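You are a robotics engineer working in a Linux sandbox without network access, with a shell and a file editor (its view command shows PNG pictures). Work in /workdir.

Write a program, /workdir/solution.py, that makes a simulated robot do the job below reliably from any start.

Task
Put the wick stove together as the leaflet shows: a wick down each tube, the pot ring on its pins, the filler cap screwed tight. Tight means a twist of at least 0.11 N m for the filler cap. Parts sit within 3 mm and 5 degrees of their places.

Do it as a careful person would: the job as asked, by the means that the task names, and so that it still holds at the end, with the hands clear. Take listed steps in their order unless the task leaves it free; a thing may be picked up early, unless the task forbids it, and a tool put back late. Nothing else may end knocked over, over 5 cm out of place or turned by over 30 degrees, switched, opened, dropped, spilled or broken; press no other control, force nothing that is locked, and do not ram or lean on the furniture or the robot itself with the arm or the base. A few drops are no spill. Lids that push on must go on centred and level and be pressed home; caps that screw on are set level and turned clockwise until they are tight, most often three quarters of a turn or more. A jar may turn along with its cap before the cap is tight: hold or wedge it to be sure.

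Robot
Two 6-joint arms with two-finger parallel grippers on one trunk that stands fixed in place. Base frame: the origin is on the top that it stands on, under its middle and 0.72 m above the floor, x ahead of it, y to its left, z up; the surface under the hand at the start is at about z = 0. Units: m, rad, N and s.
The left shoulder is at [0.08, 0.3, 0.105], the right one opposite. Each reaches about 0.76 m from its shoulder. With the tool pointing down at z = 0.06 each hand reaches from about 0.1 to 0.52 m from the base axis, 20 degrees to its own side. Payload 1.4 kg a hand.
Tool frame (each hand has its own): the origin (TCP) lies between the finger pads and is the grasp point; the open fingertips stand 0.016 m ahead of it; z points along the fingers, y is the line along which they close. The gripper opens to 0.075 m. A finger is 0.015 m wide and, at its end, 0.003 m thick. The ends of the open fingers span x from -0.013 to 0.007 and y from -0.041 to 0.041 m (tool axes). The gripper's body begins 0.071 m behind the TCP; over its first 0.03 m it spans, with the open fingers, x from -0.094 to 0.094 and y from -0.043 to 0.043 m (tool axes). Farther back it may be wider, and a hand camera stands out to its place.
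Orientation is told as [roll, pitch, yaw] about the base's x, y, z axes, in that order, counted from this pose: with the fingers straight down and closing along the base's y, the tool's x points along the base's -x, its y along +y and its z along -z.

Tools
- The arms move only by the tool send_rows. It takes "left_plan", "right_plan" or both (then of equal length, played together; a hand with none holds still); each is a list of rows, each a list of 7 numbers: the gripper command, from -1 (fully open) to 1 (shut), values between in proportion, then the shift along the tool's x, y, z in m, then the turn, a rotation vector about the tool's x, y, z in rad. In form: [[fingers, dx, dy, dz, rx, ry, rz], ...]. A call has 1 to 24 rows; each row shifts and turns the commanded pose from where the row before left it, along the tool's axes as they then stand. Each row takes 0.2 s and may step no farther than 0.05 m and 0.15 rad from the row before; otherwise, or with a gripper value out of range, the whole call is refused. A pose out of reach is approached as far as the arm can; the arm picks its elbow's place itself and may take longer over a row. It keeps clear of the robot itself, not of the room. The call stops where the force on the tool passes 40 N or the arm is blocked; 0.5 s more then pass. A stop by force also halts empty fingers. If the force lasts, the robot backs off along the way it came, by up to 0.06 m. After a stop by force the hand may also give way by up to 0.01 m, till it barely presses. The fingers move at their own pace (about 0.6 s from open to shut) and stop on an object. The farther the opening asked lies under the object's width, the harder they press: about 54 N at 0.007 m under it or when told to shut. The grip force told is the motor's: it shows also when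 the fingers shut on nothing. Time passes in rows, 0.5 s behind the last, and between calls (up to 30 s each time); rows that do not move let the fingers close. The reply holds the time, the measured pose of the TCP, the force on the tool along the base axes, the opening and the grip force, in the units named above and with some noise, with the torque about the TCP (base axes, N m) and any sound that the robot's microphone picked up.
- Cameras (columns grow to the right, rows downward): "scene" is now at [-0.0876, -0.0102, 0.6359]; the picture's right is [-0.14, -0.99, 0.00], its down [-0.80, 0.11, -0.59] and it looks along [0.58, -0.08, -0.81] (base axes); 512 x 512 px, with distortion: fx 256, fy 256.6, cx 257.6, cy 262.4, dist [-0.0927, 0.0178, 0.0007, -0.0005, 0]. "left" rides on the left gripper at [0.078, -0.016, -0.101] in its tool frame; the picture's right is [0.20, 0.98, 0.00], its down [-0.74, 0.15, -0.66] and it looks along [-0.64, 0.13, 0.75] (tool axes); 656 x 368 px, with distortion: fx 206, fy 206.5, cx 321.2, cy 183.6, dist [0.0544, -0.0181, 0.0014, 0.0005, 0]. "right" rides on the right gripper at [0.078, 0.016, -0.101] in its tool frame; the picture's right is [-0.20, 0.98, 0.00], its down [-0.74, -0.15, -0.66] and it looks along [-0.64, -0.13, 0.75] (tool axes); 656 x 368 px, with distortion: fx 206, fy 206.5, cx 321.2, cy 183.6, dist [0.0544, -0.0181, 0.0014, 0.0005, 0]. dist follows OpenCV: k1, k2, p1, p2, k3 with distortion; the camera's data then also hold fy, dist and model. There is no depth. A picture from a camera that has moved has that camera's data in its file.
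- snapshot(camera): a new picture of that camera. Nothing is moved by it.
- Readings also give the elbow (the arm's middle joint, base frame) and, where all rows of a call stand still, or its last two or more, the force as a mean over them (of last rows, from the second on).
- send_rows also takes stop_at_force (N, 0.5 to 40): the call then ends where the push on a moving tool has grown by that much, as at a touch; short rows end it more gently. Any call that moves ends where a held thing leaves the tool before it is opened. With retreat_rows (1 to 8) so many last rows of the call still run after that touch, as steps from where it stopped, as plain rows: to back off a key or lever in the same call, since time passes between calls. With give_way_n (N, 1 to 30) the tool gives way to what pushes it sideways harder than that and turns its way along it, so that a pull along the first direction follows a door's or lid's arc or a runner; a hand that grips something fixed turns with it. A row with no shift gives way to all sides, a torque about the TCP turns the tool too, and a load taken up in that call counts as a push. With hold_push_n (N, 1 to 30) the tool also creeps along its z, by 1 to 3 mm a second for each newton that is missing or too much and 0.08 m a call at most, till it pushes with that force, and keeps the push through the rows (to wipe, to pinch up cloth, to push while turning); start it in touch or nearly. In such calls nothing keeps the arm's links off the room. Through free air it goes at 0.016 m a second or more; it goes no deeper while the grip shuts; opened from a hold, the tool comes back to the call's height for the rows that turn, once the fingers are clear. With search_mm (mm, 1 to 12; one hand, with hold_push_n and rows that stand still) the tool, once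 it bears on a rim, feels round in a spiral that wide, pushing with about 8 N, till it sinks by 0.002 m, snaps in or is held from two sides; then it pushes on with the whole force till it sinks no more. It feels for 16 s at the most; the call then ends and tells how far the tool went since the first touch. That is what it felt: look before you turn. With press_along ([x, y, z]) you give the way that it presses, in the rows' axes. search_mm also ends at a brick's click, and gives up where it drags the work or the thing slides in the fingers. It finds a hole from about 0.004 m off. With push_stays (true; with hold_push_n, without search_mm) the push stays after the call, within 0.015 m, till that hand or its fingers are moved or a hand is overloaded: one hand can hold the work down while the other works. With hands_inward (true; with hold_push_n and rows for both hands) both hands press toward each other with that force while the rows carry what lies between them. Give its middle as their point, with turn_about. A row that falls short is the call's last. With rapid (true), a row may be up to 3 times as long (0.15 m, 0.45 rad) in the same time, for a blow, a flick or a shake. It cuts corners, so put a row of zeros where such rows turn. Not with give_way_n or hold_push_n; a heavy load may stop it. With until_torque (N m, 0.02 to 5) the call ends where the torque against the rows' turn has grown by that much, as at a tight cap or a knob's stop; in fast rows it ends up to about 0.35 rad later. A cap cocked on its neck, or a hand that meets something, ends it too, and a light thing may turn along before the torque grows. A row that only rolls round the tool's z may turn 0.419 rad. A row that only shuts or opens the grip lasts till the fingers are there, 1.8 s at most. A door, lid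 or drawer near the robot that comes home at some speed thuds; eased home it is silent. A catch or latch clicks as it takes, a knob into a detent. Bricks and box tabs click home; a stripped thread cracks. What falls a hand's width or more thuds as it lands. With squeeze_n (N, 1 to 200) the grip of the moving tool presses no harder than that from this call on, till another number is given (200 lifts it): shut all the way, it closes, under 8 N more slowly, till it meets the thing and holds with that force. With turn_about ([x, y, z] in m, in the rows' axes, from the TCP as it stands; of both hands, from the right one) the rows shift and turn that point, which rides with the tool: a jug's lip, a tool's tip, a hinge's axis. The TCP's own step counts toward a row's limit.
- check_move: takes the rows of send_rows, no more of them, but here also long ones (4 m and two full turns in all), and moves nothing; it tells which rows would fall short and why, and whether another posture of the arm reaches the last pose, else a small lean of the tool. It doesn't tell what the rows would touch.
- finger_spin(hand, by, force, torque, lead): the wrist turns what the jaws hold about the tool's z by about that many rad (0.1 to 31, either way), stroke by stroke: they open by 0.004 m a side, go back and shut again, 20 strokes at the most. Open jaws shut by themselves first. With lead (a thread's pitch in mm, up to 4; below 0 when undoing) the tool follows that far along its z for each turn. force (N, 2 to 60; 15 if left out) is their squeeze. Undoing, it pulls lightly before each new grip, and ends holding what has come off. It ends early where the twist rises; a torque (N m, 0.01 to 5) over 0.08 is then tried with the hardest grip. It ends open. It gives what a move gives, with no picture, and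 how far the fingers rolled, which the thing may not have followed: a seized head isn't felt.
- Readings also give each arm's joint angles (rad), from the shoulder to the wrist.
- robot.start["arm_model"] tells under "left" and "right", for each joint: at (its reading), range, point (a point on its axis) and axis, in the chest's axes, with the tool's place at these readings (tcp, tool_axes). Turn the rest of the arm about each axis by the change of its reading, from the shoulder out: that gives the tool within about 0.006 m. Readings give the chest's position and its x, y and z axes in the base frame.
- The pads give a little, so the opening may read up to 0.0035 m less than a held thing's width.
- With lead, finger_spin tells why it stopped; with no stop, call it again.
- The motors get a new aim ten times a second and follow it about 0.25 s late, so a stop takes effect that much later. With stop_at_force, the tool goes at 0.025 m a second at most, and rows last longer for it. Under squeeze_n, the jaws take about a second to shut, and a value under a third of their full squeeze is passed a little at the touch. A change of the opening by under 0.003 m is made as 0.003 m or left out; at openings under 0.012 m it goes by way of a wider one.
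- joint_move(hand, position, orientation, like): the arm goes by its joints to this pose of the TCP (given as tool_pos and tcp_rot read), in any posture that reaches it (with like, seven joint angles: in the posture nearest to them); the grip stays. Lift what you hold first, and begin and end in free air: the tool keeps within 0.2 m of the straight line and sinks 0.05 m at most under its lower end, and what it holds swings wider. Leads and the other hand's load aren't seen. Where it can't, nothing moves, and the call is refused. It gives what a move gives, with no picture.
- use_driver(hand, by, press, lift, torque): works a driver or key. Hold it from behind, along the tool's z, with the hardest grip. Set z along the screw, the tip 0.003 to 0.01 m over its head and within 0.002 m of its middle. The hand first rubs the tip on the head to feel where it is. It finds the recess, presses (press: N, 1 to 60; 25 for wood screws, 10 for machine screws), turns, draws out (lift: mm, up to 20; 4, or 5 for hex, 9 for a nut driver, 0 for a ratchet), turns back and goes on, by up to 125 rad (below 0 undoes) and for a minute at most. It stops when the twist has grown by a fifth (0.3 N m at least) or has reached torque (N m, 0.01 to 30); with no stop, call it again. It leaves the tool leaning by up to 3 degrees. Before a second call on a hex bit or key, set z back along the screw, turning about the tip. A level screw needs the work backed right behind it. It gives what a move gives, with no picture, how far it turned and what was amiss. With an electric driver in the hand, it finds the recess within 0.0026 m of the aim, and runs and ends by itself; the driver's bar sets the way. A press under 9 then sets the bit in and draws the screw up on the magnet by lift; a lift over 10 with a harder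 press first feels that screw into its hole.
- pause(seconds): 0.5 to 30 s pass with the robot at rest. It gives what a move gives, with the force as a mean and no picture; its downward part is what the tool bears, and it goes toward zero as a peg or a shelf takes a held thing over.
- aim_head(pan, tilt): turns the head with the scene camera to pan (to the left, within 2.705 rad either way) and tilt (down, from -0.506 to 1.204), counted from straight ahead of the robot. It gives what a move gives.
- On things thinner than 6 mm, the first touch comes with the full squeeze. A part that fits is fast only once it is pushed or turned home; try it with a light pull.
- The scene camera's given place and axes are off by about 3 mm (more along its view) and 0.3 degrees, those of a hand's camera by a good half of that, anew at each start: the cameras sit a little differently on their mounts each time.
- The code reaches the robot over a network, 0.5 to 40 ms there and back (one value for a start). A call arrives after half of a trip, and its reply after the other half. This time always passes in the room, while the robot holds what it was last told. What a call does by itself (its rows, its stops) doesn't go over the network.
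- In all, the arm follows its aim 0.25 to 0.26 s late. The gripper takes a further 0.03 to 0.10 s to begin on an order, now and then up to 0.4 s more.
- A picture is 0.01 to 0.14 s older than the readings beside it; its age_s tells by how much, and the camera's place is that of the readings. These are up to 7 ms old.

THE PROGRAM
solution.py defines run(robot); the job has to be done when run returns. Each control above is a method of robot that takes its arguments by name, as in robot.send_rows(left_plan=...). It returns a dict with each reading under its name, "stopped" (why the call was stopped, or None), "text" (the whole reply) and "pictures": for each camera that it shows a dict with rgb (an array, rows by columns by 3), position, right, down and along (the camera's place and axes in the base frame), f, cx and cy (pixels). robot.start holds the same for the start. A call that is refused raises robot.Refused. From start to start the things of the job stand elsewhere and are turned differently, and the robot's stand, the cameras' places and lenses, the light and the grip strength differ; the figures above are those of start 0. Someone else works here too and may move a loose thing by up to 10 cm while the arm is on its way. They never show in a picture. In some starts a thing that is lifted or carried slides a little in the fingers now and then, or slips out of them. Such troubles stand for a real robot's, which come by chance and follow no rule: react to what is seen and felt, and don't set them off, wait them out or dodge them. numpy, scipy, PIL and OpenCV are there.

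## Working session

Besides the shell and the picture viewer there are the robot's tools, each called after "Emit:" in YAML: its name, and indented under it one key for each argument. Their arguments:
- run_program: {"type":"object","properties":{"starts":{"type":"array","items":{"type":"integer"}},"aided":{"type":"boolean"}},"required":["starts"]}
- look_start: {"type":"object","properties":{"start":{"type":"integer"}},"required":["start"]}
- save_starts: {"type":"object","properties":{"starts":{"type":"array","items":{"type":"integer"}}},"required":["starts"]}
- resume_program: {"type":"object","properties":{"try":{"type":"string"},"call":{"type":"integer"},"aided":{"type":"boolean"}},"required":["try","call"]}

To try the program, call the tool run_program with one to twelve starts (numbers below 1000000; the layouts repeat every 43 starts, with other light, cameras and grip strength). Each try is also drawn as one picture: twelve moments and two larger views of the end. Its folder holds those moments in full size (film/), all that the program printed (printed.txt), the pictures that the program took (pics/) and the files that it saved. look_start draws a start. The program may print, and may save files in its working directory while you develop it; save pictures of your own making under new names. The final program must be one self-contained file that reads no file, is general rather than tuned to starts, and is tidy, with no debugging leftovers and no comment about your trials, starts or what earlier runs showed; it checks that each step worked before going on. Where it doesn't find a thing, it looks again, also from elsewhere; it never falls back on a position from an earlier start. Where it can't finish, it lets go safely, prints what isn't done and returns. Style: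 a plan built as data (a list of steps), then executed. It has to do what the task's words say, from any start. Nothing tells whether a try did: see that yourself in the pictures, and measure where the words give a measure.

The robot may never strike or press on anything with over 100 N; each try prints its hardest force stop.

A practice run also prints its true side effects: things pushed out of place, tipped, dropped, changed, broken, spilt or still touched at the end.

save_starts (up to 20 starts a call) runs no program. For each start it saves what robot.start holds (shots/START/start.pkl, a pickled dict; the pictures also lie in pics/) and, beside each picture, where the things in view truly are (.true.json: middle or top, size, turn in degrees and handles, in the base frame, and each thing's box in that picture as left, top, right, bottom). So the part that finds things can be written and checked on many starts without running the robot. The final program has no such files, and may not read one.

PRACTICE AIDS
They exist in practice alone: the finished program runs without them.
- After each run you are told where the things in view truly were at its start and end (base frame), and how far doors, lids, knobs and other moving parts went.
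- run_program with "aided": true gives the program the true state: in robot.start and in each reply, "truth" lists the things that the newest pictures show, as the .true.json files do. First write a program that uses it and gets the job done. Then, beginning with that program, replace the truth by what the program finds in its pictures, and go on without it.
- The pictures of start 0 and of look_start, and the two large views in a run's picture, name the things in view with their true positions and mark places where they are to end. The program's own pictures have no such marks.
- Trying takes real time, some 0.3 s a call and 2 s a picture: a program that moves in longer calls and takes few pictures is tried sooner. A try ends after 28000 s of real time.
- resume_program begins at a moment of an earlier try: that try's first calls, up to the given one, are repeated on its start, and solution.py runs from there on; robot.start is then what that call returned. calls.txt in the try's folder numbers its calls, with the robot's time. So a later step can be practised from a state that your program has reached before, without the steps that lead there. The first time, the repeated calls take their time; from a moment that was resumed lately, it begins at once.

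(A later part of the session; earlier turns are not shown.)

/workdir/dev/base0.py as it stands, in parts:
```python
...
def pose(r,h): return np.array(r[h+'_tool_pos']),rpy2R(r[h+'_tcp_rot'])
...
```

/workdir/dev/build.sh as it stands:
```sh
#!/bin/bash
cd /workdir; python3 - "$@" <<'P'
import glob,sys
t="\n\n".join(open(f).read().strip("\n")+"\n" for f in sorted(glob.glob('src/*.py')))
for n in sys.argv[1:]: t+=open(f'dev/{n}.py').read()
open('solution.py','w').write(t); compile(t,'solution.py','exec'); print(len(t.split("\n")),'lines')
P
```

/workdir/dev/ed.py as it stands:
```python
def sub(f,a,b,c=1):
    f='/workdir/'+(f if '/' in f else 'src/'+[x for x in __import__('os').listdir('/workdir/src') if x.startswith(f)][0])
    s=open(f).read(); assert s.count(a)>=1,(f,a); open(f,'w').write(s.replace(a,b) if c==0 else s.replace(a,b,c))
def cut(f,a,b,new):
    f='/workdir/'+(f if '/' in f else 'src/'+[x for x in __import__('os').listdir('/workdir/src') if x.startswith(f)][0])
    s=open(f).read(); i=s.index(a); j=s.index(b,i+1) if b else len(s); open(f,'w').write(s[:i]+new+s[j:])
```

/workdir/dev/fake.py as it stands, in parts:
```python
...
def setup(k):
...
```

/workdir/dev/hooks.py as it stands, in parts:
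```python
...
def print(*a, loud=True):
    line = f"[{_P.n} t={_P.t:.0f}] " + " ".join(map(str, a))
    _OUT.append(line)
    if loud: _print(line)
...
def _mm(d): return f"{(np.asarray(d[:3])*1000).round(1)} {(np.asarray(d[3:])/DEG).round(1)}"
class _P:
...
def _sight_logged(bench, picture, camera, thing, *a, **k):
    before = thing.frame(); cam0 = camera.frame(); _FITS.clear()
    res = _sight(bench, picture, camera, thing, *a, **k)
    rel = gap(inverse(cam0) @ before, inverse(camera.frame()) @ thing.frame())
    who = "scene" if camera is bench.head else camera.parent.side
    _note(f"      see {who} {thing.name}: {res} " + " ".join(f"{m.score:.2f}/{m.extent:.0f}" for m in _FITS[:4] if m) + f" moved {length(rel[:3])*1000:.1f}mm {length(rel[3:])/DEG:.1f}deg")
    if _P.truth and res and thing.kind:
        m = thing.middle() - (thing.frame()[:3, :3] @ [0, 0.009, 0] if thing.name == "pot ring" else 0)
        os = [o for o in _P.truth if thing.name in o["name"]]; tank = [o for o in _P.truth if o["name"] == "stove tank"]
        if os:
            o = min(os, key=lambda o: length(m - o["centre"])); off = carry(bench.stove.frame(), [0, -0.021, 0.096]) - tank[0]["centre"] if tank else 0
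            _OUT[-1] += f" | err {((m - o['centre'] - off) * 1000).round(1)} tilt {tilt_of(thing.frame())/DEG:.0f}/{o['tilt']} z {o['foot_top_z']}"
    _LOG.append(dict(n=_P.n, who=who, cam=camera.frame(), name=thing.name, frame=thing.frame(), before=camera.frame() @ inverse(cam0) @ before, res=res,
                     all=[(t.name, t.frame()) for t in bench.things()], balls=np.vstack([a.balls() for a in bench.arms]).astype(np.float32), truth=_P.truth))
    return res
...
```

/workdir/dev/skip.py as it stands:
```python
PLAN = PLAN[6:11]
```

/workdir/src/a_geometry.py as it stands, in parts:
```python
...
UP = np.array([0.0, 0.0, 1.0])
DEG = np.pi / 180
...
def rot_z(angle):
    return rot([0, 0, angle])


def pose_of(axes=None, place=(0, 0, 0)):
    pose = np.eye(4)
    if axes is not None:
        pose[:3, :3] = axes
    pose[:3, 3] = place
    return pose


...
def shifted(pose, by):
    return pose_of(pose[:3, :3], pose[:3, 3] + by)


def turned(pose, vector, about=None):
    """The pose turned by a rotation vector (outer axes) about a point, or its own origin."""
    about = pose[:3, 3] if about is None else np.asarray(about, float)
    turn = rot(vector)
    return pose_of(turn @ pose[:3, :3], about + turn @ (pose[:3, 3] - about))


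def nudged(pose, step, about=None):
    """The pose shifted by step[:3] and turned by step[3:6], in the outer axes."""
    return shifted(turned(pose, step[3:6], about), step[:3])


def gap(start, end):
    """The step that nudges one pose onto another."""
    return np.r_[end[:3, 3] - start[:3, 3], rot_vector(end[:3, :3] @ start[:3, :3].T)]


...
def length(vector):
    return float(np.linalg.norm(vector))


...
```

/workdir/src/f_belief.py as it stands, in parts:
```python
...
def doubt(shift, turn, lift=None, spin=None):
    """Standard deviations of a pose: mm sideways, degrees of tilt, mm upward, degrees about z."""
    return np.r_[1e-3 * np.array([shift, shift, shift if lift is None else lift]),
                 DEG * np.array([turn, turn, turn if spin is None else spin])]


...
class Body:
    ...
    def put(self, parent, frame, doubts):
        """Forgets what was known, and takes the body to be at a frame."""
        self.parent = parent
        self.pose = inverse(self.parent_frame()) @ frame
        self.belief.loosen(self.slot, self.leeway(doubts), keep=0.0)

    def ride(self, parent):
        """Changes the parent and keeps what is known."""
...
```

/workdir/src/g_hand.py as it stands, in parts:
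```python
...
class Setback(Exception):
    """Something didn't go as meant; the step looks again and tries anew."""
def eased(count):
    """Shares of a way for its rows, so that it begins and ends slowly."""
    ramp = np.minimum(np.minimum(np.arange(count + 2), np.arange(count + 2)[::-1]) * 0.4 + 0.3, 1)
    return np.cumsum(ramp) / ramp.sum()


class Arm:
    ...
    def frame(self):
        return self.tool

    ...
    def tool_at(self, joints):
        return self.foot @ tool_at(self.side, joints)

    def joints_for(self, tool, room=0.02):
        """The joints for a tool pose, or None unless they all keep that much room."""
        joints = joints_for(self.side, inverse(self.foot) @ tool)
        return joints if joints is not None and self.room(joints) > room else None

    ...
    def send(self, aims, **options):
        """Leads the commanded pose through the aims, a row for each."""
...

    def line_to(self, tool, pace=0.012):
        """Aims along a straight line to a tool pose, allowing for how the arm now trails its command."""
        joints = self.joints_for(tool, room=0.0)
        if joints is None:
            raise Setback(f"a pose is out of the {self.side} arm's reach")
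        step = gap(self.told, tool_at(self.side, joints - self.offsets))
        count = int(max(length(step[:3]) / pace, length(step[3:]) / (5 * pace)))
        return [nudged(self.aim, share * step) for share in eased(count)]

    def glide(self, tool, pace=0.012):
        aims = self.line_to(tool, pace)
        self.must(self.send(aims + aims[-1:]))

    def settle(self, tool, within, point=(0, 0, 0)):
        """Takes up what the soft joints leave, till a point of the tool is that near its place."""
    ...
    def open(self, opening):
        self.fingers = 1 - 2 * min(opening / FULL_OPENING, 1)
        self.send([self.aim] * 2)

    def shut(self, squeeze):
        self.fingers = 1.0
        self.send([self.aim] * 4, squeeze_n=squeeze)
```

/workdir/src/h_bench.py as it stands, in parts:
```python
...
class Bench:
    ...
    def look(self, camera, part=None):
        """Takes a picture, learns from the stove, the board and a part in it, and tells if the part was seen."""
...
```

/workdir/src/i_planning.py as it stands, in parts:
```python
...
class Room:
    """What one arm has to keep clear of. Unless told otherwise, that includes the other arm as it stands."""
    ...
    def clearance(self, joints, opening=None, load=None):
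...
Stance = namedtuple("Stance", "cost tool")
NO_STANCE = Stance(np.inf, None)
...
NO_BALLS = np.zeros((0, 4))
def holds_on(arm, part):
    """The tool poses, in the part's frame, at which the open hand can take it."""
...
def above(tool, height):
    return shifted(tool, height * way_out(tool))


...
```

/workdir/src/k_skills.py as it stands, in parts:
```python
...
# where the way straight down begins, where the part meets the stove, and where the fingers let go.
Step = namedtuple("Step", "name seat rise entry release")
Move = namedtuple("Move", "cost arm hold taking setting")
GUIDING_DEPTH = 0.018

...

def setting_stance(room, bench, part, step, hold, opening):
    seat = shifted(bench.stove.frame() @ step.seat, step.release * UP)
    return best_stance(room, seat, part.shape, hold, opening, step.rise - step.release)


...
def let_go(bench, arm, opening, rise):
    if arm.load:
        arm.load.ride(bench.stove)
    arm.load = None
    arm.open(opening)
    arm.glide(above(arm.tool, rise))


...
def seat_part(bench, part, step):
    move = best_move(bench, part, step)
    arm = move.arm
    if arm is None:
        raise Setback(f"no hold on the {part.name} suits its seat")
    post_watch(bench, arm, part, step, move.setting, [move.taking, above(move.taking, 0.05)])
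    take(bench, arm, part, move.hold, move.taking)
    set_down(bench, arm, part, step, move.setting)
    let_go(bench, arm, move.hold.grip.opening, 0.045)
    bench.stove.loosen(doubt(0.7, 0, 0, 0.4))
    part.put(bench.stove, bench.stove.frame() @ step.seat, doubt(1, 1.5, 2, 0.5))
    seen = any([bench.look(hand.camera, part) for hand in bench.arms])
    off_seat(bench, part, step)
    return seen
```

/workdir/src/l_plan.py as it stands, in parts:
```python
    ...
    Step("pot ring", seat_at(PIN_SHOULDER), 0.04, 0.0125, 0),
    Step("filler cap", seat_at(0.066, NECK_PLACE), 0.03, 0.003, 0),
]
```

Emit:
run_program:
  starts: [3,5]
  aided: true

```text
start 3: the program ran to its end; ended at 226 s after 175 calls; force stops 0; side effects: none; picture: runs/017_start3/film.png
truly, at the start (base frame, m): waxed wick middle [0.3, 0.195, 0.044], turned -90.0 degrees; waxed wick middle [0.34, 0.195, 0.044], turned -90.0 degrees; waxed wick middle [0.38, 0.195, 0.044], turned -90.0 degrees; waxed wick middle [0.3, 0.155, 0.044], turned -90.0 degrees; waxed wick middle [0.34, 0.155, 0.044], turned -90.0 degrees; waxed wick middle [0.38, 0.155, 0.044], turned -90.0 degrees; inner sleeve middle [0.522, 0.166, 0.053], turned -168.0 degrees; outer sleeve middle [0.203, 0.351, 0.055], turned 36.0 degrees; wind shield middle [0.452, 0.345, 0.043], turned -105.0 degrees; flame spreader middle [0.204, -0.363, 0.028], turned 59.0 degrees; pot ring middle [0.42, -0.336, 0.039], turned -90.0 degrees; filler cap middle [0.295, -0.246, 0.024], turned -96.0 degrees; wick stove leaflet middle [0.628, -0.29, 0.133], turned -90.0 degrees; stove tank middle [0.315, -0.041, 0.111], turned -90.0 degrees; wick board middle [0.36, -0.03, 0.022], turned -90.0 degrees
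truly, at the end (base frame, m): waxed wick middle [0.3, 0.195, 0.044], turned -90.0 degrees; waxed wick middle [0.34, 0.195, 0.044], turned -90.0 degrees; waxed wick middle [0.38, 0.195, 0.044], turned -90.0 degrees; waxed wick middle [0.3, 0.155, 0.044], turned -90.0 degrees; waxed wick middle [0.34, 0.155, 0.044], turned -90.0 degrees; waxed wick middle [0.38, 0.155, 0.044], turned -90.0 degrees; inner sleeve middle [0.313, -0.019, 0.143], turned 158.0 degrees; outer sleeve middle [0.314, -0.019, 0.145], turned -2.0 degrees; wind shield middle [0.314, -0.02, 0.133], turned -174.0 degrees; flame spreader middle [0.313, -0.02, 0.186], turned 169.0 degrees; pot ring middle [0.307, -0.023, 0.207], turned 31.0 degrees; filler cap middle [0.295, -0.246, 0.024], turned -96.0 degrees; stove tank middle [0.314, -0.039, 0.111], turned -89.0 degrees; wick board middle [0.36, -0.03, 0.022], turned -90.0 degrees
[175 t=226] finished; cpu 25

start 5: the program ran to its end; ended at 88 s after 53 calls; force stops 0; side effects: none; picture: runs/017_start5/film.png
truly, at the start (base frame, m): waxed wick middle [0.34, 0.195, 0.044], turned -90.0 degrees; waxed wick middle [0.38, 0.195, 0.044], turned -90.0 degrees; waxed wick middle [0.3, 0.155, 0.044], turned -90.0 degrees; waxed wick middle [0.34, 0.155, 0.044], turned -90.0 degrees; waxed wick middle [0.38, 0.155, 0.044], turned -90.0 degrees; inner sleeve middle [0.513, 0.058, 0.053], turned -40.0 degrees; outer sleeve middle [0.203, 0.187, 0.055], turned 54.0 degrees; wind shield middle [0.489, 0.289, 0.043], turned 57.0 degrees; flame spreader middle [0.237, -0.277, 0.028], turned -143.0 degrees; pot ring middle [0.42, -0.336, 0.039], turned -90.0 degrees; filler cap middle [0.277, -0.438, 0.024], turned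 162.0 degrees; wick stove leaflet middle [0.633, -0.273, 0.133], turned -90.0 degrees; stove tank middle [0.315, -0.041, 0.111], turned -90.0 degrees; wick board middle [0.36, -0.03, 0.022], turned -90.0 degrees
truly, at the end (base frame, m): waxed wick middle [0.3, 0.155, 0.044], turned -90.0 degrees; inner sleeve middle [0.315, -0.021, 0.143], turned -64.0 degrees; outer sleeve middle [0.203, 0.187, 0.055], turned 54.0 degrees; wind shield middle [0.489, 0.289, 0.043], turned 57.0 degrees; flame spreader middle [0.263, -0.346, 0.028], turned -142.0 degrees; pot ring middle [0.42, -0.336, 0.039], turned -90.0 degrees; filler cap middle [0.277, -0.438, 0.024], turned 162.0 degrees; stove tank middle [0.315, -0.041, 0.111], turned -90.0 degrees; wick board middle [0.36, -0.03, 0.022], turned -90.0 degrees; wick stove leaflet middle [0.633, -0.273, 0.133], turned -90.0 degrees
[53 t=88] setback: the flame spreader isn't where it was
[53 t=88] finished; cpu 10
```

```bash
cd /workdir && grep -E "off_seat|> seat_part|see .*(sleeve|spreader|shield|ring)" runs/017_start3/trace.txt | sed -E 's/ +/ /g; s/t=[0-9]+//; s/moved //' | cut -c1-130 | uniq | head -120
```

```text
[25 ] > seat_part inner sleeve inner sleeve
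[29 ] see left inner sleeve: True 0.69/145 0.69/145 1.9mm 0.5deg | err [ 0.4 0.5 -0.2] tilt 0/0 z [0.015, 0.09]
[31 ] see left inner sleeve: True 0.62/145 0.62/145 1.1mm 0.1deg | err [ 0.4 0.7 -0.2] tilt 0/0 z [0.015, 0.09]
[38 ] see left inner sleeve: True 0.48/127 0.48/127 0.8mm 0.1deg | err [-0.3 0.7 1.2] tilt 0/1 z [0.06, 0.136]
[40 ] see left inner sleeve: True 0.42/127 0.42/126 0.4mm 0.7deg | err [-0.5 -0.2 1.4] tilt 1/1 z [0.132, 0.208]
[41 ] see right inner sleeve: True 0.51/82 0.6mm 0.2deg | err [-0.3 -0. 1.2] tilt 1/1 z [0.132, 0.208]
[43 ] see left inner sleeve: True 0.42/127 0.45/126 0.1mm 0.1deg | err [ 0.7 -0.1 1.1] tilt 1/1 z [0.122, 0.198]
[44 ] see right inner sleeve: True 0.52/81 0.3mm 0.0deg | err [0.8 0. 1. ] tilt 1/1 z [0.122, 0.198]
[46 ] see left inner sleeve: True 0.40/127 0.42/126 0.1mm 0.1deg | err [ 0.6 -0.3 0.7] tilt 0/1 z [0.117, 0.193]
[47 ] see right inner sleeve: True 0.44/81 0.2mm 0.0deg | err [ 0.6 -0.2 0.6] tilt 0/1 z [0.117, 0.193]
[47 ] off_seat inner sleeve: side 0.8 up 11.7 tilt 0.3
[48 ] off_seat inner sleeve: side 0.3 up 0.1 tilt 0.5
[51 ] see left inner sleeve: True 0.44/126 0.39/134 1.9mm 1.2deg | err [ 1.7 -0.6 0.1] tilt 1/0 z [0.105, 0.18]
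[52 ] see right inner sleeve: True 0.47/113 0.54/123 1.4mm 0.7deg | err [1.3 0.2 0.1] tilt 0/0 z [0.105, 0.18]
[52 ] off_seat inner sleeve: side 0.6 up -0.8 tilt 0.5
[52 ] > seat_part flame spreader flame spreader
[56 ] see right flame spreader: True 0.72/91 0.73/91 3.5mm 0.7deg | err [-0.4 -2.4 0.1] tilt 1/0 z [0.015, 0.04]
[58 ] see right flame spreader: True 0.70/96 0.70/96 0.3mm 0.1deg | err [-0.3 -2.5 0.1] tilt 1/0 z [0.015, 0.04]
[63 ] see right flame spreader: True 0.82/67 0.82/67 0.8mm 0.6deg | err [ 1. -2.8 1.1] tilt 1/0 z [0.06, 0.086]
[65 ] see right flame spreader: True 0.76/67 0.76/67 0.4mm 0.6deg | err [0.8 1.2 0.6] tilt 0/0 z [0.201, 0.227]
[66 ] see left flame spreader: True 0.51/56 0.4mm 0.2deg | err [0.7 1. 0.8] tilt 1/0 z [0.201, 0.227]
[68 ] see right flame spreader: True 0.74/67 0.75/67 0.3mm 0.2deg | err [0.9 1.1 0.3] tilt 0/0 z [0.188, 0.213]
[69 ] see left flame spreader: True 0.51/56 0.4mm 0.1deg | err [0.7 0.9 0.5] tilt 0/0 z [0.188, 0.213]
[71 ] see right flame spreader: True 0.74/67 0.75/67 0.1mm 0.2deg | err [0.8 1.4 0.6] tilt 0/0 z [0.182, 0.208]
[72 ] see left flame spreader: True 0.47/57 0.1mm 0.1deg | err [0.7 1.4 0.6] tilt 0/0 z [0.182, 0.208]
[72 ] off_seat flame spreader: side 1.9 up 7.5 tilt 0.4
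[77 ] see right flame spreader: True 0.74/67 0.74/67 0.1mm 0.1deg | err [0.7 0.8 0.5] tilt 0/1 z [0.185, 0.211]
[78 ] see left flame spreader: True 0.49/57 0.1mm 0.2deg | err [0.8 0.8 0.4] tilt 0/1 z [0.185, 0.211]
[78 ] off_seat flame spreader: side 0.3 up 10.4 tilt 0.1
[79 ] off_seat flame spreader: side 0.1 up -0.6 tilt 0.1
[82 ] see left flame spreader: True 0.69/61 0.67/53 0.8mm 1.3deg | err [0.4 0.6 1.5] tilt 1/0 z [0.173, 0.198]
[83 ] see right flame spreader: True 0.74/87 0.76/87 1.2mm 2.0deg | err [0.4 0. 0.8] tilt 1/0 z [0.173, 0.198]
[83 ] off_seat flame spreader: side 1.3 up -1.2 tilt 1.0
[83 ] > seat_part wind shield wind shield
[87 ] see left wind shield: True 0.74/170 0.74/170 1.9mm 0.2deg | err [ 0.9 0.2 -0.7] tilt 0/0 z [0.015, 0.07]
[89 ] see left wind shield: True 0.73/195 0.73/195 0.1mm 0.0deg | err [ 0.9 -0.1 -0.8] tilt 0/0 z [0.015, 0.07]
[97 ] see left wind shield: True 0.59/171 0.59/171 1.3mm 0.2deg | err [ 1.6 -1. 0.2] tilt 2/2 z [0.048, 0.11]
[99 ] see left wind shield: True 0.53/171 0.53/171 0.1mm 0.1deg | err [-0.5 -0.7 0.8] tilt 1/2 z [0.215, 0.274]
[100 ] see right wind shield: False 0.37/97 0.0mm 0.0deg
[102 ] see left wind shield: True 0.52/171 0.52/171 0.2mm 0.1deg | err [ 0.1 -0.7 1.3] tilt 1/1 z [0.164, 0.222]
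[103 ] see right wind shield: True 0.48/167 0.5mm 0.1deg | err [ 0.3 -0.5 1. ] tilt 1/1 z [0.164, 0.222]
[105 ] see left wind shield: True 0.53/149 0.53/149 0.1mm 0.0deg | err [ 0.5 -0.8 0.3] tilt 0/0 z [0.135, 0.191]
[106 ] see right wind shield: True 0.56/166 0.4mm 0.1deg | err [ 0.6 -0.5 0.5] tilt 0/0 z [0.135, 0.191]
[108 ] see left wind shield: True 0.56/96 0.37/92 0.1mm 0.0deg | err [-0.1 -0.4 1. ] tilt 0/0 z [0.119, 0.175]
[109 ] see right wind shield: True 0.64/158 0.3mm 0.1deg | err [-0. -0.1 1.1] tilt 0/0 z [0.119, 0.175]
[111 ] see left wind shield: True 0.55/97 0.55/97 0.1mm 0.0deg | err [ 0.4 -0.6 0.9] tilt 0/0 z [0.116, 0.171]
[112 ] see right wind shield: True 0.62/158 0.1mm 0.1deg | err [ 0.5 -0.5 0.9] tilt 0/0 z [0.116, 0.171]
[112 ] off_seat wind shield: side 0.7 up 10.2 tilt 0.1
[113 ] off_seat wind shield: side 1.1 up -0.1 tilt 0.5
[116 ] see left wind shield: True 0.69/99 0.69/99 0.9mm 0.1deg | err [0.3 0.4 0.4] tilt 0/0 z [0.105, 0.16]
[117 ] see right wind shield: True 0.76/144 0.76/144 0.3mm 0.1deg | err [0.5 0.3 0.3] tilt 0/0 z [0.105, 0.16]
[117 ] off_seat wind shield: side 0.9 up -0.4 tilt 0.1
[117 ] > seat_part outer sleeve outer sleeve
[121 ] see left outer sleeve: True 0.54/171 0.55/171 2.3mm 0.3deg | err [ 0.8 -0.4 0. ] tilt 0/0 z [0.015, 0.095]
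[123 ] see left outer sleeve: True 0.54/175 0.55/175 1.1mm 0.2deg | err [ 1.3 -0.7 0.2] tilt 0/0 z [0.015, 0.095]
[127 ] see left outer sleeve: True 0.77/68 0.77/68 0.7mm 0.1deg | err [ 2.4 -1.5 0.1] tilt 0/0 z [0.06, 0.14]
[129 ] see left outer sleeve: True 0.68/72 0.47/160 2.1mm 1.8deg | err [0.2 0.2 1.3] tilt 1/2 z [0.207, 0.291]
[130 ] see right outer sleeve: True 0.49/170 2.2mm 0.2deg | err [-0.4 1.5 2. ] tilt 1/2 z [0.207, 0.291]
[132 ] see left outer sleeve: True 0.70/72 0.46/160 0.1mm 0.1deg | err [ 0.4 -1. 1.8] tilt 1/2 z [0.163, 0.248]
[133 ] see right outer sleeve: True 0.55/201 0.7mm 0.4deg | err [-0.3 0.9 1.7] tilt 1/2 z [0.163, 0.248]
[135 ] see left outer sleeve: True 0.74/62 0.79/60 0.2mm 0.1deg | err [ 0.3 -0.3 1.4] tilt 0/1 z [0.136, 0.219]
[136 ] see right outer sleeve: True 0.57/181 0.8mm 0.2deg | err [0.3 0.4 1.4] tilt 0/1 z [0.136, 0.219]
[138 ] see left outer sleeve: True 0.78/53 0.72/84 0.0mm 0.1deg | err [ 1. -0.2 0.7] tilt 0/1 z [0.12, 0.201]
[139 ] see right outer sleeve: True 0.64/167 0.4mm 0.2deg | err [0.7 0.1 0.6] tilt 0/1 z [0.12, 0.201]
[141 ] see left outer sleeve: True 0.73/47 0.67/51 0.1mm 0.1deg | err [0.7 0.4 0.8] tilt 0/1 z [0.114, 0.196]
[142 ] see right outer sleeve: True 0.65/168 0.2mm 0.1deg | err [0.5 0.6 0.8] tilt 0/1 z [0.114, 0.196]
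[142 ] off_seat outer sleeve: side 0.6 up 9.5 tilt 0.1
[143 ] off_seat outer sleeve: side 1.5 up -0.3 tilt 0.6
[146 ] see left outer sleeve: True 0.48/161 0.41/157 1.2mm 0.5deg | err [0.2 1.1 0.6] tilt 0/0 z [0.105, 0.185]
[147 ] see right outer sleeve: True 0.67/189 0.74/177 0.7mm 0.2deg | err [0.4 1.2 0.9] tilt 1/0 z [0.105, 0.185]
[147 ] off_seat outer sleeve: side 1.3 up -0.4 tilt 0.6
[147 ] > seat_part pot ring pot ring
[151 ] see right pot ring: True 0.63/339 0.63/339 2.6mm 0.2deg | err [ -0.7 -16.8 0.8] tilt 0/0 z [0.027, 0.051]
[153 ] see right pot ring: True 0.61/325 0.61/325 0.3mm 0.1deg | err [ -0.6 -16.8 0.9] tilt 0/0 z [0.027, 0.051]
[157 ] see right pot ring: True 0.70/275 0.70/275 0.3mm 0.2deg | err [ -1. -16.9 0.9] tilt 1/1 z [0.057, 0.087]
[159 ] see right pot ring: True 0.62/274 0.62/274 0.0mm 0.0deg | err [15.4 9.7 -0.6] tilt 4/5 z [0.21, 0.251]
[160 ] see left pot ring: True 0.72/237 0.5mm 0.1deg | err [15.5 9.7 -0.9] tilt 5/5 z [0.21, 0.251]
[162 ] see right pot ring: True 0.66/274 0.66/274 0.1mm 0.1deg | err [15.8 10.9 0.1] tilt 1/1 z [0.212, 0.238]
[163 ] see left pot ring: True 0.72/239 0.3mm 0.1deg | err [15.7 10.8 0.1] tilt 1/1 z [0.212, 0.238]
[165 ] see right pot ring: True 0.64/274 0.65/274 0.0mm 0.1deg | err [15.3 10.5 1. ] tilt 0/0 z [0.211, 0.236]
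[166 ] see left pot ring: True 0.71/242 0.2mm 0.1deg | err [15.1 10.4 1. ] tilt 0/0 z [0.211, 0.236]
[166 ] off_seat pot ring: side 1.2 up 16.9 tilt 0.2
[169 ] see right pot ring: True 0.65/274 0.65/274 0.0mm 0.1deg | err [15.2 10.8 0.2] tilt 0/0 z [0.21, 0.235]
[170 ] see left pot ring: True 0.70/242 0.2mm 0.1deg | err [15.1 10.7 0.3] tilt 0/0 z [0.21, 0.235]
[170 ] off_seat pot ring: side 0.1 up 16.2 tilt 0.2
[171 ] off_seat pot ring: side 1.6 up 0.7 tilt 0.3
[174 ] see left pot ring: True 0.66/283 0.67/283 1.1mm 0.2deg | err [ 7.5 -4.2 0.6] tilt 0/0 z [0.195, 0.219]
[175 ] see right pot ring: True 0.66/325 0.66/325 0.5mm 0.1deg | err [ 7.4 -3.9 0.5] tilt 0/0 z [0.195, 0.219]
[175 ] off_seat pot ring: side 0.7 up 0.4 tilt 0.0
```

View /workdir/runs/017_start3/film.png

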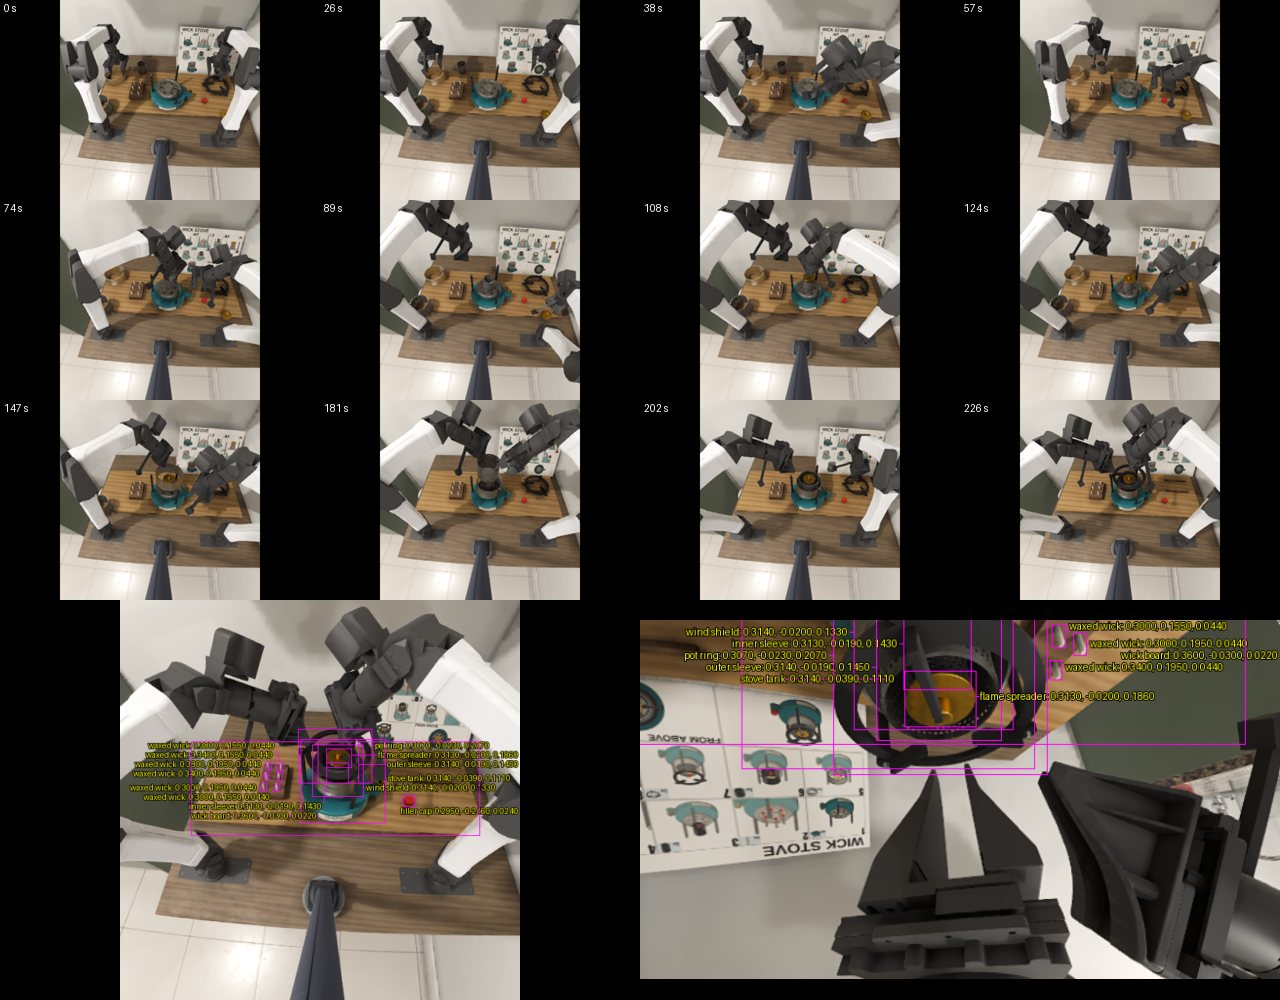

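```bash
cd /workdir && sed -i 's/m = thing.middle() - (thing.frame/m = thing.middle() + (thing.frame/' dev/hooks.py && cat > dev/t.py <<'E'
from fake import *
for k in (3,0,7,9):
    robot,bench=setup(k); used=set()
    for step in PLAN[:-1]:
        part=next(p for p in bench.parts if p.name==step.name and p not in used); used.add(part)
        part.put(bench.stove,bench.stove.frame()@step.seat,doubt(1,1))
    cap=bench.parts[-1]; seat=bench.stove.frame()@PLAN[-1].seat
    print(k,bench.stove.frame()[:3,3])
    for arm in bench.arms:
        room=Room(bench,arm,[cap],NO_BALLS)
        for hold in holds_on(arm,cap):
            lean=np.arccos(-hold.pose[2,2])/DEG*np.sign(hold.pose[0,2])
            if not -15<lean<45: continue
            s=''
            for spin in np.arange(0,360,5)*DEG:
                j=arm.joints_for(seat@pose_of(rot_z(spin))@hold.pose,0.04)
                c=-1 if j is None else room.clearance(j,0.044)
                s+=' ' if j is None else '.' if c<0.002 else '+' if c<0.006 else '#'
            print(f'{arm.side:5} {lean:4.0f} |{s}|')
E
cd dev && python3 t.py
```

```text
Traceback (most recent call last):
  File "/workdir/dev/t.py", line 3, in <module>
    robot,bench=setup(k); used=set()
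                ~~~~~^^^
  File "/workdir/dev/fake.py", line 22, in setup
    robot=Fake(k); bench=Bench(robot); T={o['name']:o for o in robot.truth}
  File "/workdir/dev/fake.py", line 10, in __init__
    s.start=pickle.load(open(f'shots/{k}/start.pkl','rb')); s.r=dict(s.start); s.n=0; s.rows=0
                        ~~~~^^^^^^^^^^^^^^^^^^^^^^^^^^^^^
FileNotFoundError: [Errno 2] No such file or directory: 'shots/3/start.pkl'
```

```bash
cd /workdir && python3 dev/t.py
```

```text
3 [ 0.315 -0.02   0.015]
left   -10 |                                                                        |
left     0 |                                                                        |
left    10 |                                                                        |
left    20 |                                                      ..........+++     |
left    30 |.                                               ........................|
left    40 |.+                                            ..........................|
right  -10 |##++............................                     +++++++++++++######|
right    0 |++++...........................                       +####+.......+###+|
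right   10 |++............................                         .............++++|
right   20 |.............................                           ...........+++++|
right   30 |..............++#####++....                               ..............|
right   40 |.+++######################                                  ............|
0 [ 0.315 -0.07   0.015]
left   -10 |                                                                        |
left     0 |                                                                        |
left    10 |                                                                        |
left    20 |                                                                        |
left    30 |                                                      ............      |
left    40 |                                                 ...................... |
right  -10 |##++...........................                    +++++++++++++++######|
right    0 |++++..........................                      ..+####+.......+###+|
right   10 |++..........................                         ...............++++|
right   20 |...........................                            ............+++++|
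right   30 |..............++#####++..                               ................|
right   40 |.+++####################                                  ..............|
7 [0.315 0.08  0.015]
left   -10 |       ........                      ######++                           |
left     0 |     .........                        ###+.....                         |
left    10 |++........                               .......................++++++++|
left    20 |........                                    ....................++++++++|
left    30 |.......                                     ............................|
left    40 |.+++###                                      ...........................|
right  -10 |                   ..............++                     ++++++++++##### |
right    0 |++++.............................+                       ##+.......+###+|
right   10 |++...............................                         ..........++++|
right   20 |................................                           ........+++++|
right   30 |..............++#####++.......                               ...........|
right   40 |.+++########################                                   .........|
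9 [0.315 0.08  0.015]
left   -10 |       ........                      ######++                           |
left     0 |     .........                        ###+.....                         |
left    10 |++........                               .......................++++++++|
left    20 |........                                    ....................++++++++|
left    30 |.......                                     ............................|
left    40 |.+++###                                      ...........................|
right  -10 |                   ..............++                     ++++++++++##### |
right    0 |++++.............................+                       ##+.......+###+|
right   10 |++...............................                         ..........++++|
right   20 |................................                           ........+++++|
right   30 |..............++#####++.......                               ...........|
right   40 |.+++########################                                   .........|
```

```bash
cd /workdir && cat > dev/t.py <<'E'
from ed import *
cut('g_','    def line_to(self','    def glide(self','''    def aim_for(self, tool):
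        """The command for a tool pose nearby, allowing for how the arm now trails its command."""
        joints = self.joints_for(tool, room=0.0)
        if joints is None:
            raise Setback(f"a pose is out of the {self.side} arm's reach")
        return nudged(self.aim, gap(self.told, tool_at(self.side, joints - self.offsets)))

''')
sub('g_','''        aims = self.line_to(tool, pace)
''','''        step = gap(self.aim, self.aim_for(tool))
        aims = [nudged(self.aim, share * step) for share in eased(int(max(length(step[:3]) / pace, length(step[3:]) / (5 * pace))))]
''')
sub('k_','''def setting_stance(room, bench, part, step, hold, opening):
    seat = shifted(bench.stove.frame() @ step.seat, step.release * UP)
''','''def widest_sweep(room, frame, hold, opening):
    """The tool pose at which the longest free clockwise stroke about a frame's axis begins, and its angle."""
    best, run = (None, 0.0), 0
    tools = [frame @ pose_of(rot_z(spin)) @ hold for spin in np.arange(0, 2 * np.pi, SWEEP_STEP)]
    free = [joints is not None and room.clearance(joints, opening) > 0.008 for joints in (room.arm.joints_for(tool, 0.12) for tool in tools)]
    for tool, is_free in zip(tools * 2, free * 2):
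        run = run + 1 if is_free else 0
        if best[1] < (run - 1) * SWEEP_STEP <= LONGEST_STROKE:
            best = tool, (run - 1) * SWEEP_STEP
    return best


def setting_stance(room, bench, part, step, hold, opening):
    seat = shifted(bench.stove.frame() @ step.seat, step.release * UP)
    if step.twist:
        tool, sweep = widest_sweep(room, seat, hold, opening)
        fits = sweep > LONGEST_STROKE / 3 and room.arm.joints_for(above(tool, step.rise)) is not None
        return Stance(LONGEST_STROKE / sweep, tool) if fits else NO_STANCE
''')
sub('k_','"name seat rise entry release")','"name seat rise entry release twist", defaults=(0.0,))')
sub('k_','GUIDING_DEPTH = 0.018','GUIDING_DEPTH, SWEEP_STEP, LONGEST_STROKE = 0.018, 6 * DEG, 91 * DEG')
sub('l_','0.03, 0.003, 0),','0.03, 0.003, 0, twist=0.11),')
sub('k_','''    let_go(bench, arm, move.hold.grip.opening, 0.045)
''','''    if step.twist:
        screw_cap(bench, arm, part, step)
    let_go(bench, arm, move.hold.grip.opening, 0.045)
''')
E
cd dev && python3 t.py && cd .. && cat > dev/cap.py <<'E'

PLAN = PLAN[11:]
_ws = widest_sweep
def widest_sweep(room, frame, hold, opening):
    return _ws(room, frame, hold, opening) if hold[0, 2] > 0.6 and hold[0, 2] < 0.8 else (None, 0.0)
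def screw_cap(bench, arm, part, step):
    hold = arm.hold
    def tr():
        T = bench.robot.snapshot(camera=arm.side)["truth"]
        return [(o["name"][:6], o["yaw"], o["tilt"], o["centre"], o["foot_top_z"]) for o in T if o["name"] in ("filler cap", "stove tank")]
    def orbit(angle, n, **k):
        c = (bench.stove.frame() @ step.seat)[:3, 3]
        aims = [arm.aim_for(turned(arm.tool, a * UP, c)) for a in np.linspace(0, angle, n + 1)[1:]]
        return arm.send(aims + aims[-1:], **k)
    print("set", tr())
    arm.glide(shifted(arm.tool, -0.004 * UP), 0.003)
    print("pressed", tr())
    for stroke in range(6):
        t0 = arm.tool
        for j in range(4):
            st = orbit(-21 * DEG, 5)
            print(stroke, j, "turn", (gap(t0, arm.tool)[5] / DEG).round(1), "lag", _mm(gap(arm.told, arm.aim)), _P.last[arm.side + "_wrist_torque"], _P.last[arm.side + "_force"], tr())
        back = -gap(t0, arm.tool)[5]
        if arm.load: arm.load.ride(bench.stove)
        arm.load = None
        arm.open(hold.grip.opening)
        print("open", _P.last[arm.side + "_wrist_torque"], tr())
        orbit(back, 14)
        bench.look(arm.camera, part)
        arm.settle(tool_for_grip(part, hold, arm.tool), 0.001)
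        arm.shut(part.kind.squeeze)
        print("shut", arm.opening, _P.last[arm.side + "_wrist_torque"], tr())
def tool_for_grip(part, hold, like):
    f = pose_of(None, part.frame()[:3, 3])
    return min((f @ pose_of(rot_z(s)) @ hold.pose for s in np.arange(0, 360) * DEG), key=lambda t: length(gap(t, like)[3:]))
E
dev/build.sh aid cap hooks
```

```text
1523 lines
```

Emit:
run_program:
  starts: [3]
  aided: true

```text
start 3: the program ran to its end; ended at 179 s after 148 calls; force stops 0; side effects: none; picture: runs/018_start3/film.png
truly, at the start (base frame, m): waxed wick middle [0.3, 0.195, 0.044], turned -90.0 degrees; waxed wick middle [0.34, 0.195, 0.044], turned -90.0 degrees; waxed wick middle [0.38, 0.195, 0.044], turned -90.0 degrees; waxed wick middle [0.3, 0.155, 0.044], turned -90.0 degrees; waxed wick middle [0.34, 0.155, 0.044], turned -90.0 degrees; waxed wick middle [0.38, 0.155, 0.044], turned -90.0 degrees; inner sleeve middle [0.522, 0.166, 0.053], turned -168.0 degrees; outer sleeve middle [0.203, 0.351, 0.055], turned 36.0 degrees; wind shield middle [0.452, 0.345, 0.043], turned -105.0 degrees; flame spreader middle [0.204, -0.363, 0.028], turned 59.0 degrees; pot ring middle [0.42, -0.336, 0.039], turned -90.0 degrees; filler cap middle [0.295, -0.246, 0.024], turned -96.0 degrees; wick stove leaflet middle [0.628, -0.29, 0.133], turned -90.0 degrees; stove tank middle [0.315, -0.041, 0.111], turned -90.0 degrees; wick board middle [0.36, -0.03, 0.022], turned -90.0 degrees
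truly, at the end (base frame, m): waxed wick middle [0.3, 0.195, 0.044], turned -90.0 degrees; waxed wick middle [0.34, 0.195, 0.044], turned -90.0 degrees; waxed wick middle [0.38, 0.195, 0.044], turned -90.0 degrees; waxed wick middle [0.3, 0.155, 0.044], turned -90.0 degrees; waxed wick middle [0.34, 0.155, 0.044], turned -90.0 degrees; waxed wick middle [0.38, 0.155, 0.044], turned -90.0 degrees; inner sleeve middle [0.522, 0.166, 0.053], turned -168.0 degrees; outer sleeve middle [0.203, 0.351, 0.055], turned 36.0 degrees; wind shield middle [0.452, 0.345, 0.043], turned -105.0 degrees; flame spreader middle [0.204, -0.363, 0.028], turned 59.0 degrees; pot ring middle [0.42, -0.336, 0.039], turned -90.0 degrees; filler cap middle [0.315, -0.148, 0.083], turned -145.0 degrees; stove tank middle [0.315, -0.041, 0.111], turned -90.0 degrees; wick board middle [0.36, -0.03, 0.022], turned -90.0 degrees; wick stove leaflet middle [0.628, -0.29, 0.133], turned -90.0 degrees
turn -20.4 lag [ 1.1 -1.3  1.4] [-0.2 -0.1 -0.5] [-0.07, -0.03, 0.07] [0.3, 0.0, 0.7] [('filler', 0.0, 0, [0.315, -0.148, 0.085], [0.076, 0.093]), ('stove ', -90.0, 0, [0.315, -0.041, 0.111], [0.015, 0.207])]
[115 t=145] 4 1 turn -41.3 lag [ 1.  -1.2  1.2] [-0.  -0.  -0.6] [-0.2, -0.25, 0.02] [-0.3, 0.6, 0.9] [('filler', -21.0, 0, [0.315, -0.148, 0.084], [0.076, 0.093]), ('stove ', -90.0, 0, [0.315, -0.041, 0.111], [0.015, 0.207])]
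[117 t=147] 4 2 turn -62.6 lag [ 0.8 -0.8  1.3] [ 0.  -0.2 -0.4] [-0.19, 0.09, 0.01] [1.1, 0.3, 0.6] [('filler', -43.0, 0, [0.315, -0.148, 0.084], [0.076, 0.093]), ('stove ', -90.0, 0, [0.315, -0.041, 0.111], [0.015, 0.207])]
[119 t=149] 4 3 turn -83.2 lag [ 0.9 -0.9  1.7] [ 0.   0.2 -0.8] [-0.34, 0.2, -0.01] [1.7, 0.4, 0.6] [('filler', -63.0, 0, [0.315, -0.148, 0.084], [0.076, 0.093]), ('stove ', -90.0, 0, [0.315, -0.041, 0.111], [0.015, 0.207])]
[121 t=150] open [-0.01, -0.02, 0.05] [('filler', -63.0, 0, [0.315, -0.148, 0.084], [0.076, 0.093]), ('stove ', -90.0, 0, [0.315, -0.041, 0.111], [0.015, 0.207])]
[126 t=157] shut 0.0295 [0.02, 0.01, -0.06] [('filler', -63.0, 0, [0.315, -0.148, 0.084], [0.076, 0.093]), ('stove ', -90.0, 0, [0.315, -0.041, 0.111], [0.015, 0.207])]
[128 t=159] 5 0 turn -20.3 lag [ 0.8 -1.3  2.5] [-0.1 -0.1 -0.5] [0.02, -0.12, -0.01] [0.4, -0.5, 0.4] [('filler', -83.0, 0, [0.315, -0.148, 0.084], [0.075, 0.092]), ('stove ', -90.0, 0, [0.315, -0.041, 0.111], [0.015, 0.207])]
[130 t=161] 5 1 turn -41.4 lag [ 0.6 -0.7  2.5] [ 0.1  0.  -0.4] [-0.05, -0.06, 0.01] [0.8, -0.1, -0.6] [('filler', -104.0, 0, [0.315, -0.148, 0.084], [0.075, 0.092]), ('stove ', -90.0, 0, [0.315, -0.041, 0.111], [0.015, 0.207])]
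[132 t=162] 5 2 turn -62.1 lag [ 0.5 -0.1  2.4] [ 0.2  0.1 -0.7] [-0.18, -0.14, 0.03] [-1.2, -0.3, 0.9] [('filler', -124.0, 0, [0.315, -0.148, 0.084], [0.075, 0.092]), ('stove ', -90.0, 0, [0.315, -0.041, 0.111], [0.015, 0.207])]
[134 t=164] 5 3 turn -83.1 lag [ 0.7 -0.1  2.6] [ 0.3  0.2 -0.7] [-0.08, -0.05, 0.11] [1.2, 0.8, -0.8] [('filler', -145.0, 0, [0.315, -0.148, 0.083], [0.075, 0.092]), ('stove ', -90.0, 0, [0.315, -0.041, 0.111], [0.015, 0.207])]
[136 t=166] open [-0.01, -0.04, 0.04] [('filler', -145.0, 0, [0.315, -0.148, 0.083], [0.075, 0.092]), ('stove ', -90.0, 0, [0.315, -0.041, 0.111], [0.015, 0.207])]
[144 t=176] shut 0.0299 [0.04, -0.09, 0.02] [('filler', -145.0, 0, [0.315, -0.148, 0.083], [0.075, 0.092]), ('stove ', -90.0, 0, [0.315, -0.041, 0.111], [0.015, 0.207])]
[148 t=179] finished; cpu 12
```

```bash
cd /workdir && grep -E "\] (set|pressed|[0-9] [03] turn|open|shut)|off_seat|see .*cap" runs/018_start3/trace.txt | sed -E "s/ +/ /g; s/t=[0-9]+//; s/, \('stove.*//; s/\[\('filler',//" | cut -c1-170 | head -50
```

```text
[29 ] see right filler cap: True 0.90/51 0.90/50 moved 1.3mm 0.4deg | err [ 0.9 0.2 -0.5] tilt 0/0 z [0.015, 0.032]
[31 ] see right filler cap: True 0.86/51 0.84/34 moved 0.3mm 0.2deg | err [ 1.1 0.4 -0.8] tilt 0/0 z [0.015, 0.032]
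[36 ] see right filler cap: True 0.71/32 0.76/33 moved 0.6mm 0.1deg | err [1.4 0.1 0.2] tilt 0/0 z [0.059, 0.076]
[38 ] see right filler cap: True 0.82/32 0.82/32 moved 0.2mm 0.7deg | err [-0.5 1.6 -0.2] tilt 0/1 z [0.11, 0.127]
[39 ] see left filler cap: True 0.92/19 moved 1.1mm 0.4deg | err [-0.4 0.7 0.3] tilt 0/1 z [0.11, 0.127]
[41 ] see right filler cap: True 0.83/33 0.83/33 moved 0.1mm 0.0deg | err [-0.4 1.9 0.5] tilt 0/1 z [0.095, 0.113]
[42 ] see left filler cap: True 0.92/18 moved 0.5mm 0.2deg | err [-0.3 1.6 0.7] tilt 0/1 z [0.095, 0.113]
[44 ] see right filler cap: True 0.72/33 0.74/34 moved 0.1mm 0.1deg | err [-0.8 1.5 1.1] tilt 0/1 z [0.086, 0.103]
[45 ] see left filler cap: True 0.96/18 moved 0.2mm 0.1deg | err [-0.8 1.3 1.2] tilt 0/1 z [0.086, 0.103]
[45 ] off_seat filler cap: side 0.7 up 5.7 tilt 0.2
[45 ] off_seat filler cap: side 0.7 up 5.7 tilt 0.2
[46 ] off_seat filler cap: side 1.2 up -1.0 tilt 0.3
[46 ] off_seat filler cap: side 1.2 up -1.0 tilt 0.3
[47 ] set  -7.0, 0, [0.315, -0.148, 0.088], [0.079, 0.096])
[49 ] pressed  -7.0, 0, [0.315, -0.148, 0.088], [0.079, 0.096])
[51 ] 0 0 turn -20.7 lag [ 0.1 0.2 -5.6] [-0.2 0.3 0.1] [-0.1, -0.07, 0.04] [-1.8, -1.4, 5.9]  -28.0, 0, [0.315, -0.148, 0.087], [0.079, 0.096])
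[57 ] 0 3 turn -83.4 lag [-0.2 1. -5. ] [ 0.2 0.6 -0.1] [0.01, 0.0, 0.05] [-2.0, -2.2, 4.1]  -91.0, 0, [0.315, -0.148, 0.087], [0.078, 0.095])
[59 ] open [-0.01, 0.0, 0.02]  -91.0, 0, [0.315, -0.148, 0.087], [0.078, 0.095])
[61 ] see right filler cap: True 0.77/49 0.77/49 moved 1.6mm 0.5deg | err [-0.2 0.9 0.3] tilt 1/0 z [0.078, 0.095]
[65 ] shut 0.029 [0.03, -0.17, -0.02]  -91.0, 0, [0.315, -0.148, 0.087], [0.078, 0.095])
[67 ] 1 0 turn -20.2 lag [ 0.8 -0.9 1.1] [-0.1 0.1 -0.9] [-0.01, -0.15, 0.07] [2.2, -0.2, 0.9]  -111.0, 0, [0.315, -0.148, 0.087], [0.078, 0.095])
[73 ] 1 3 turn -83.5 lag [ 0.5 -0.6 1. ] [ 0.1 0.2 -0.6] [-0.33, 0.08, 0.0] [-0.8, -0.5, -0.7]  -174.0, 0, [0.315, -0.148, 0.086], [0.078, 0.095])
[75 ] open [0.01, 0.0, 0.05]  -174.0, 0, [0.315, -0.148, 0.086], [0.078, 0.095])
[77 ] see right filler cap: True 0.90/49 0.90/49 moved 0.4mm 0.1deg | err [-0.2 0.7 1.1] tilt 0/0 z [0.078, 0.095]
[80 ] shut 0.0297 [0.05, -0.06, -0.03]  -173.0, 0, [0.315, -0.148, 0.086], [0.078, 0.095])
[82 ] 2 0 turn -20.6 lag [ 0.5 -1.5 1.7] [-0.1 -0.1 -0.5] [0.02, -0.1, 0.04] [1.1, -0.4, 0.1]  166.0, 0, [0.315, -0.148, 0.086], [0.077, 0.094])
[88 ] 2 3 turn -83.6 lag [-0.5 -0.9 1.9] [-0.2 -0. -0.5] [-0.08, -0.17, 0.07] [-0.8, 0.4, 0.6]  104.0, 0, [0.315, -0.148, 0.085], [0.077, 0.094])
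[90 ] open [0.03, -0.04, 0.05]  104.0, 0, [0.315, -0.148, 0.085], [0.077, 0.094])
[92 ] see right filler cap: True 0.79/50 0.82/50 moved 0.8mm 0.2deg | err [-0.3 0.4 1.9] tilt 0/0 z [0.077, 0.094]
[96 ] shut 0.0299 [-0.01, -0.06, -0.02]  104.0, 0, [0.315, -0.148, 0.085], [0.077, 0.094])
[98 ] 3 0 turn -20.4 lag [-0. -1.4 1.3] [-0.1 0.1 -0.6] [0.0, 0.0, 0.07] [1.2, 0.0, -0.6]  84.0, 0, [0.315, -0.148, 0.085], [0.077, 0.094])
[104 ] 3 3 turn -83.6 lag [-0.3 -0.6 1.7] [ 0.2 0.2 -0.4] [-0.13, -0.01, 0.08] [2.2, -0.1, 1.0]  20.0, 0, [0.315, -0.148, 0.085], [0.076, 0.093])
[106 ] open [0.03, -0.01, 0.0]  20.0, 0, [0.315, -0.148, 0.085], [0.076, 0.093])
[108 ] see right filler cap: True 0.87/49 0.90/49 moved 0.8mm 0.2deg | err [-0.4 0.4 1.6] tilt 0/0 z [0.076, 0.093]
[111 ] shut 0.0293 [0.02, -0.11, 0.03]  20.0, 0, [0.315, -0.148, 0.085], [0.076, 0.093])
[113 ] 4 0 turn -20.4 lag [ 1.1 -1.3 1.4] [-0.2 -0.1 -0.5] [-0.07, -0.03, 0.07] [0.3, 0.0, 0.7]  0.0, 0, [0.315, -0.148, 0.085], [0.076, 0.093])
[119 ] 4 3 turn -83.2 lag [ 0.9 -0.9 1.7] [ 0. 0.2 -0.8] [-0.34, 0.2, -0.01] [1.7, 0.4, 0.6]  -63.0, 0, [0.315, -0.148, 0.084], [0.076, 0.093])
[121 ] open [-0.01, -0.02, 0.05]  -63.0, 0, [0.315, -0.148, 0.084], [0.076, 0.093])
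[123 ] see right filler cap: True 0.87/49 0.91/49 moved 0.9mm 0.1deg | err [-0.4 0.2 2.3] tilt 0/0 z [0.076, 0.093]
[126 ] shut 0.0295 [0.02, 0.01, -0.06]  -63.0, 0, [0.315, -0.148, 0.084], [0.076, 0.093])
[128 ] 5 0 turn -20.3 lag [ 0.8 -1.3 2.5] [-0.1 -0.1 -0.5] [0.02, -0.12, -0.01] [0.4, -0.5, 0.4]  -83.0, 0, [0.315, -0.148, 0.084], [0.075, 0.092])
[134 ] 5 3 turn -83.1 lag [ 0.7 -0.1 2.6] [ 0.3 0.2 -0.7] [-0.08, -0.05, 0.11] [1.2, 0.8, -0.8]  -145.0, 0, [0.315, -0.148, 0.083], [0.075, 0.092])
[136 ] open [-0.01, -0.04, 0.04]  -145.0, 0, [0.315, -0.148, 0.083], [0.075, 0.092])
[138 ] see right filler cap: True 0.73/49 0.81/43 moved 3.3mm 1.4deg | err [-0.6 2.1 0.7] tilt 1/0 z [0.075, 0.092]
[144 ] shut 0.0299 [0.04, -0.09, 0.02]  -145.0, 0, [0.315, -0.148, 0.083], [0.075, 0.092])
[147 ] see left filler cap: True 0.94/30 0.95/30 moved 4.5mm 0.4deg | err [-0.4 1. 2.1] tilt 0/0 z [0.075, 0.092]
[148 ] see right filler cap: True 0.79/53 0.82/53 moved 1.2mm 0.5deg | err [-0.1 0.3 1.4] tilt 0/0 z [0.075, 0.092]
[148 ] off_seat filler cap: side 0.1 up -5.1 tilt 0.1
```

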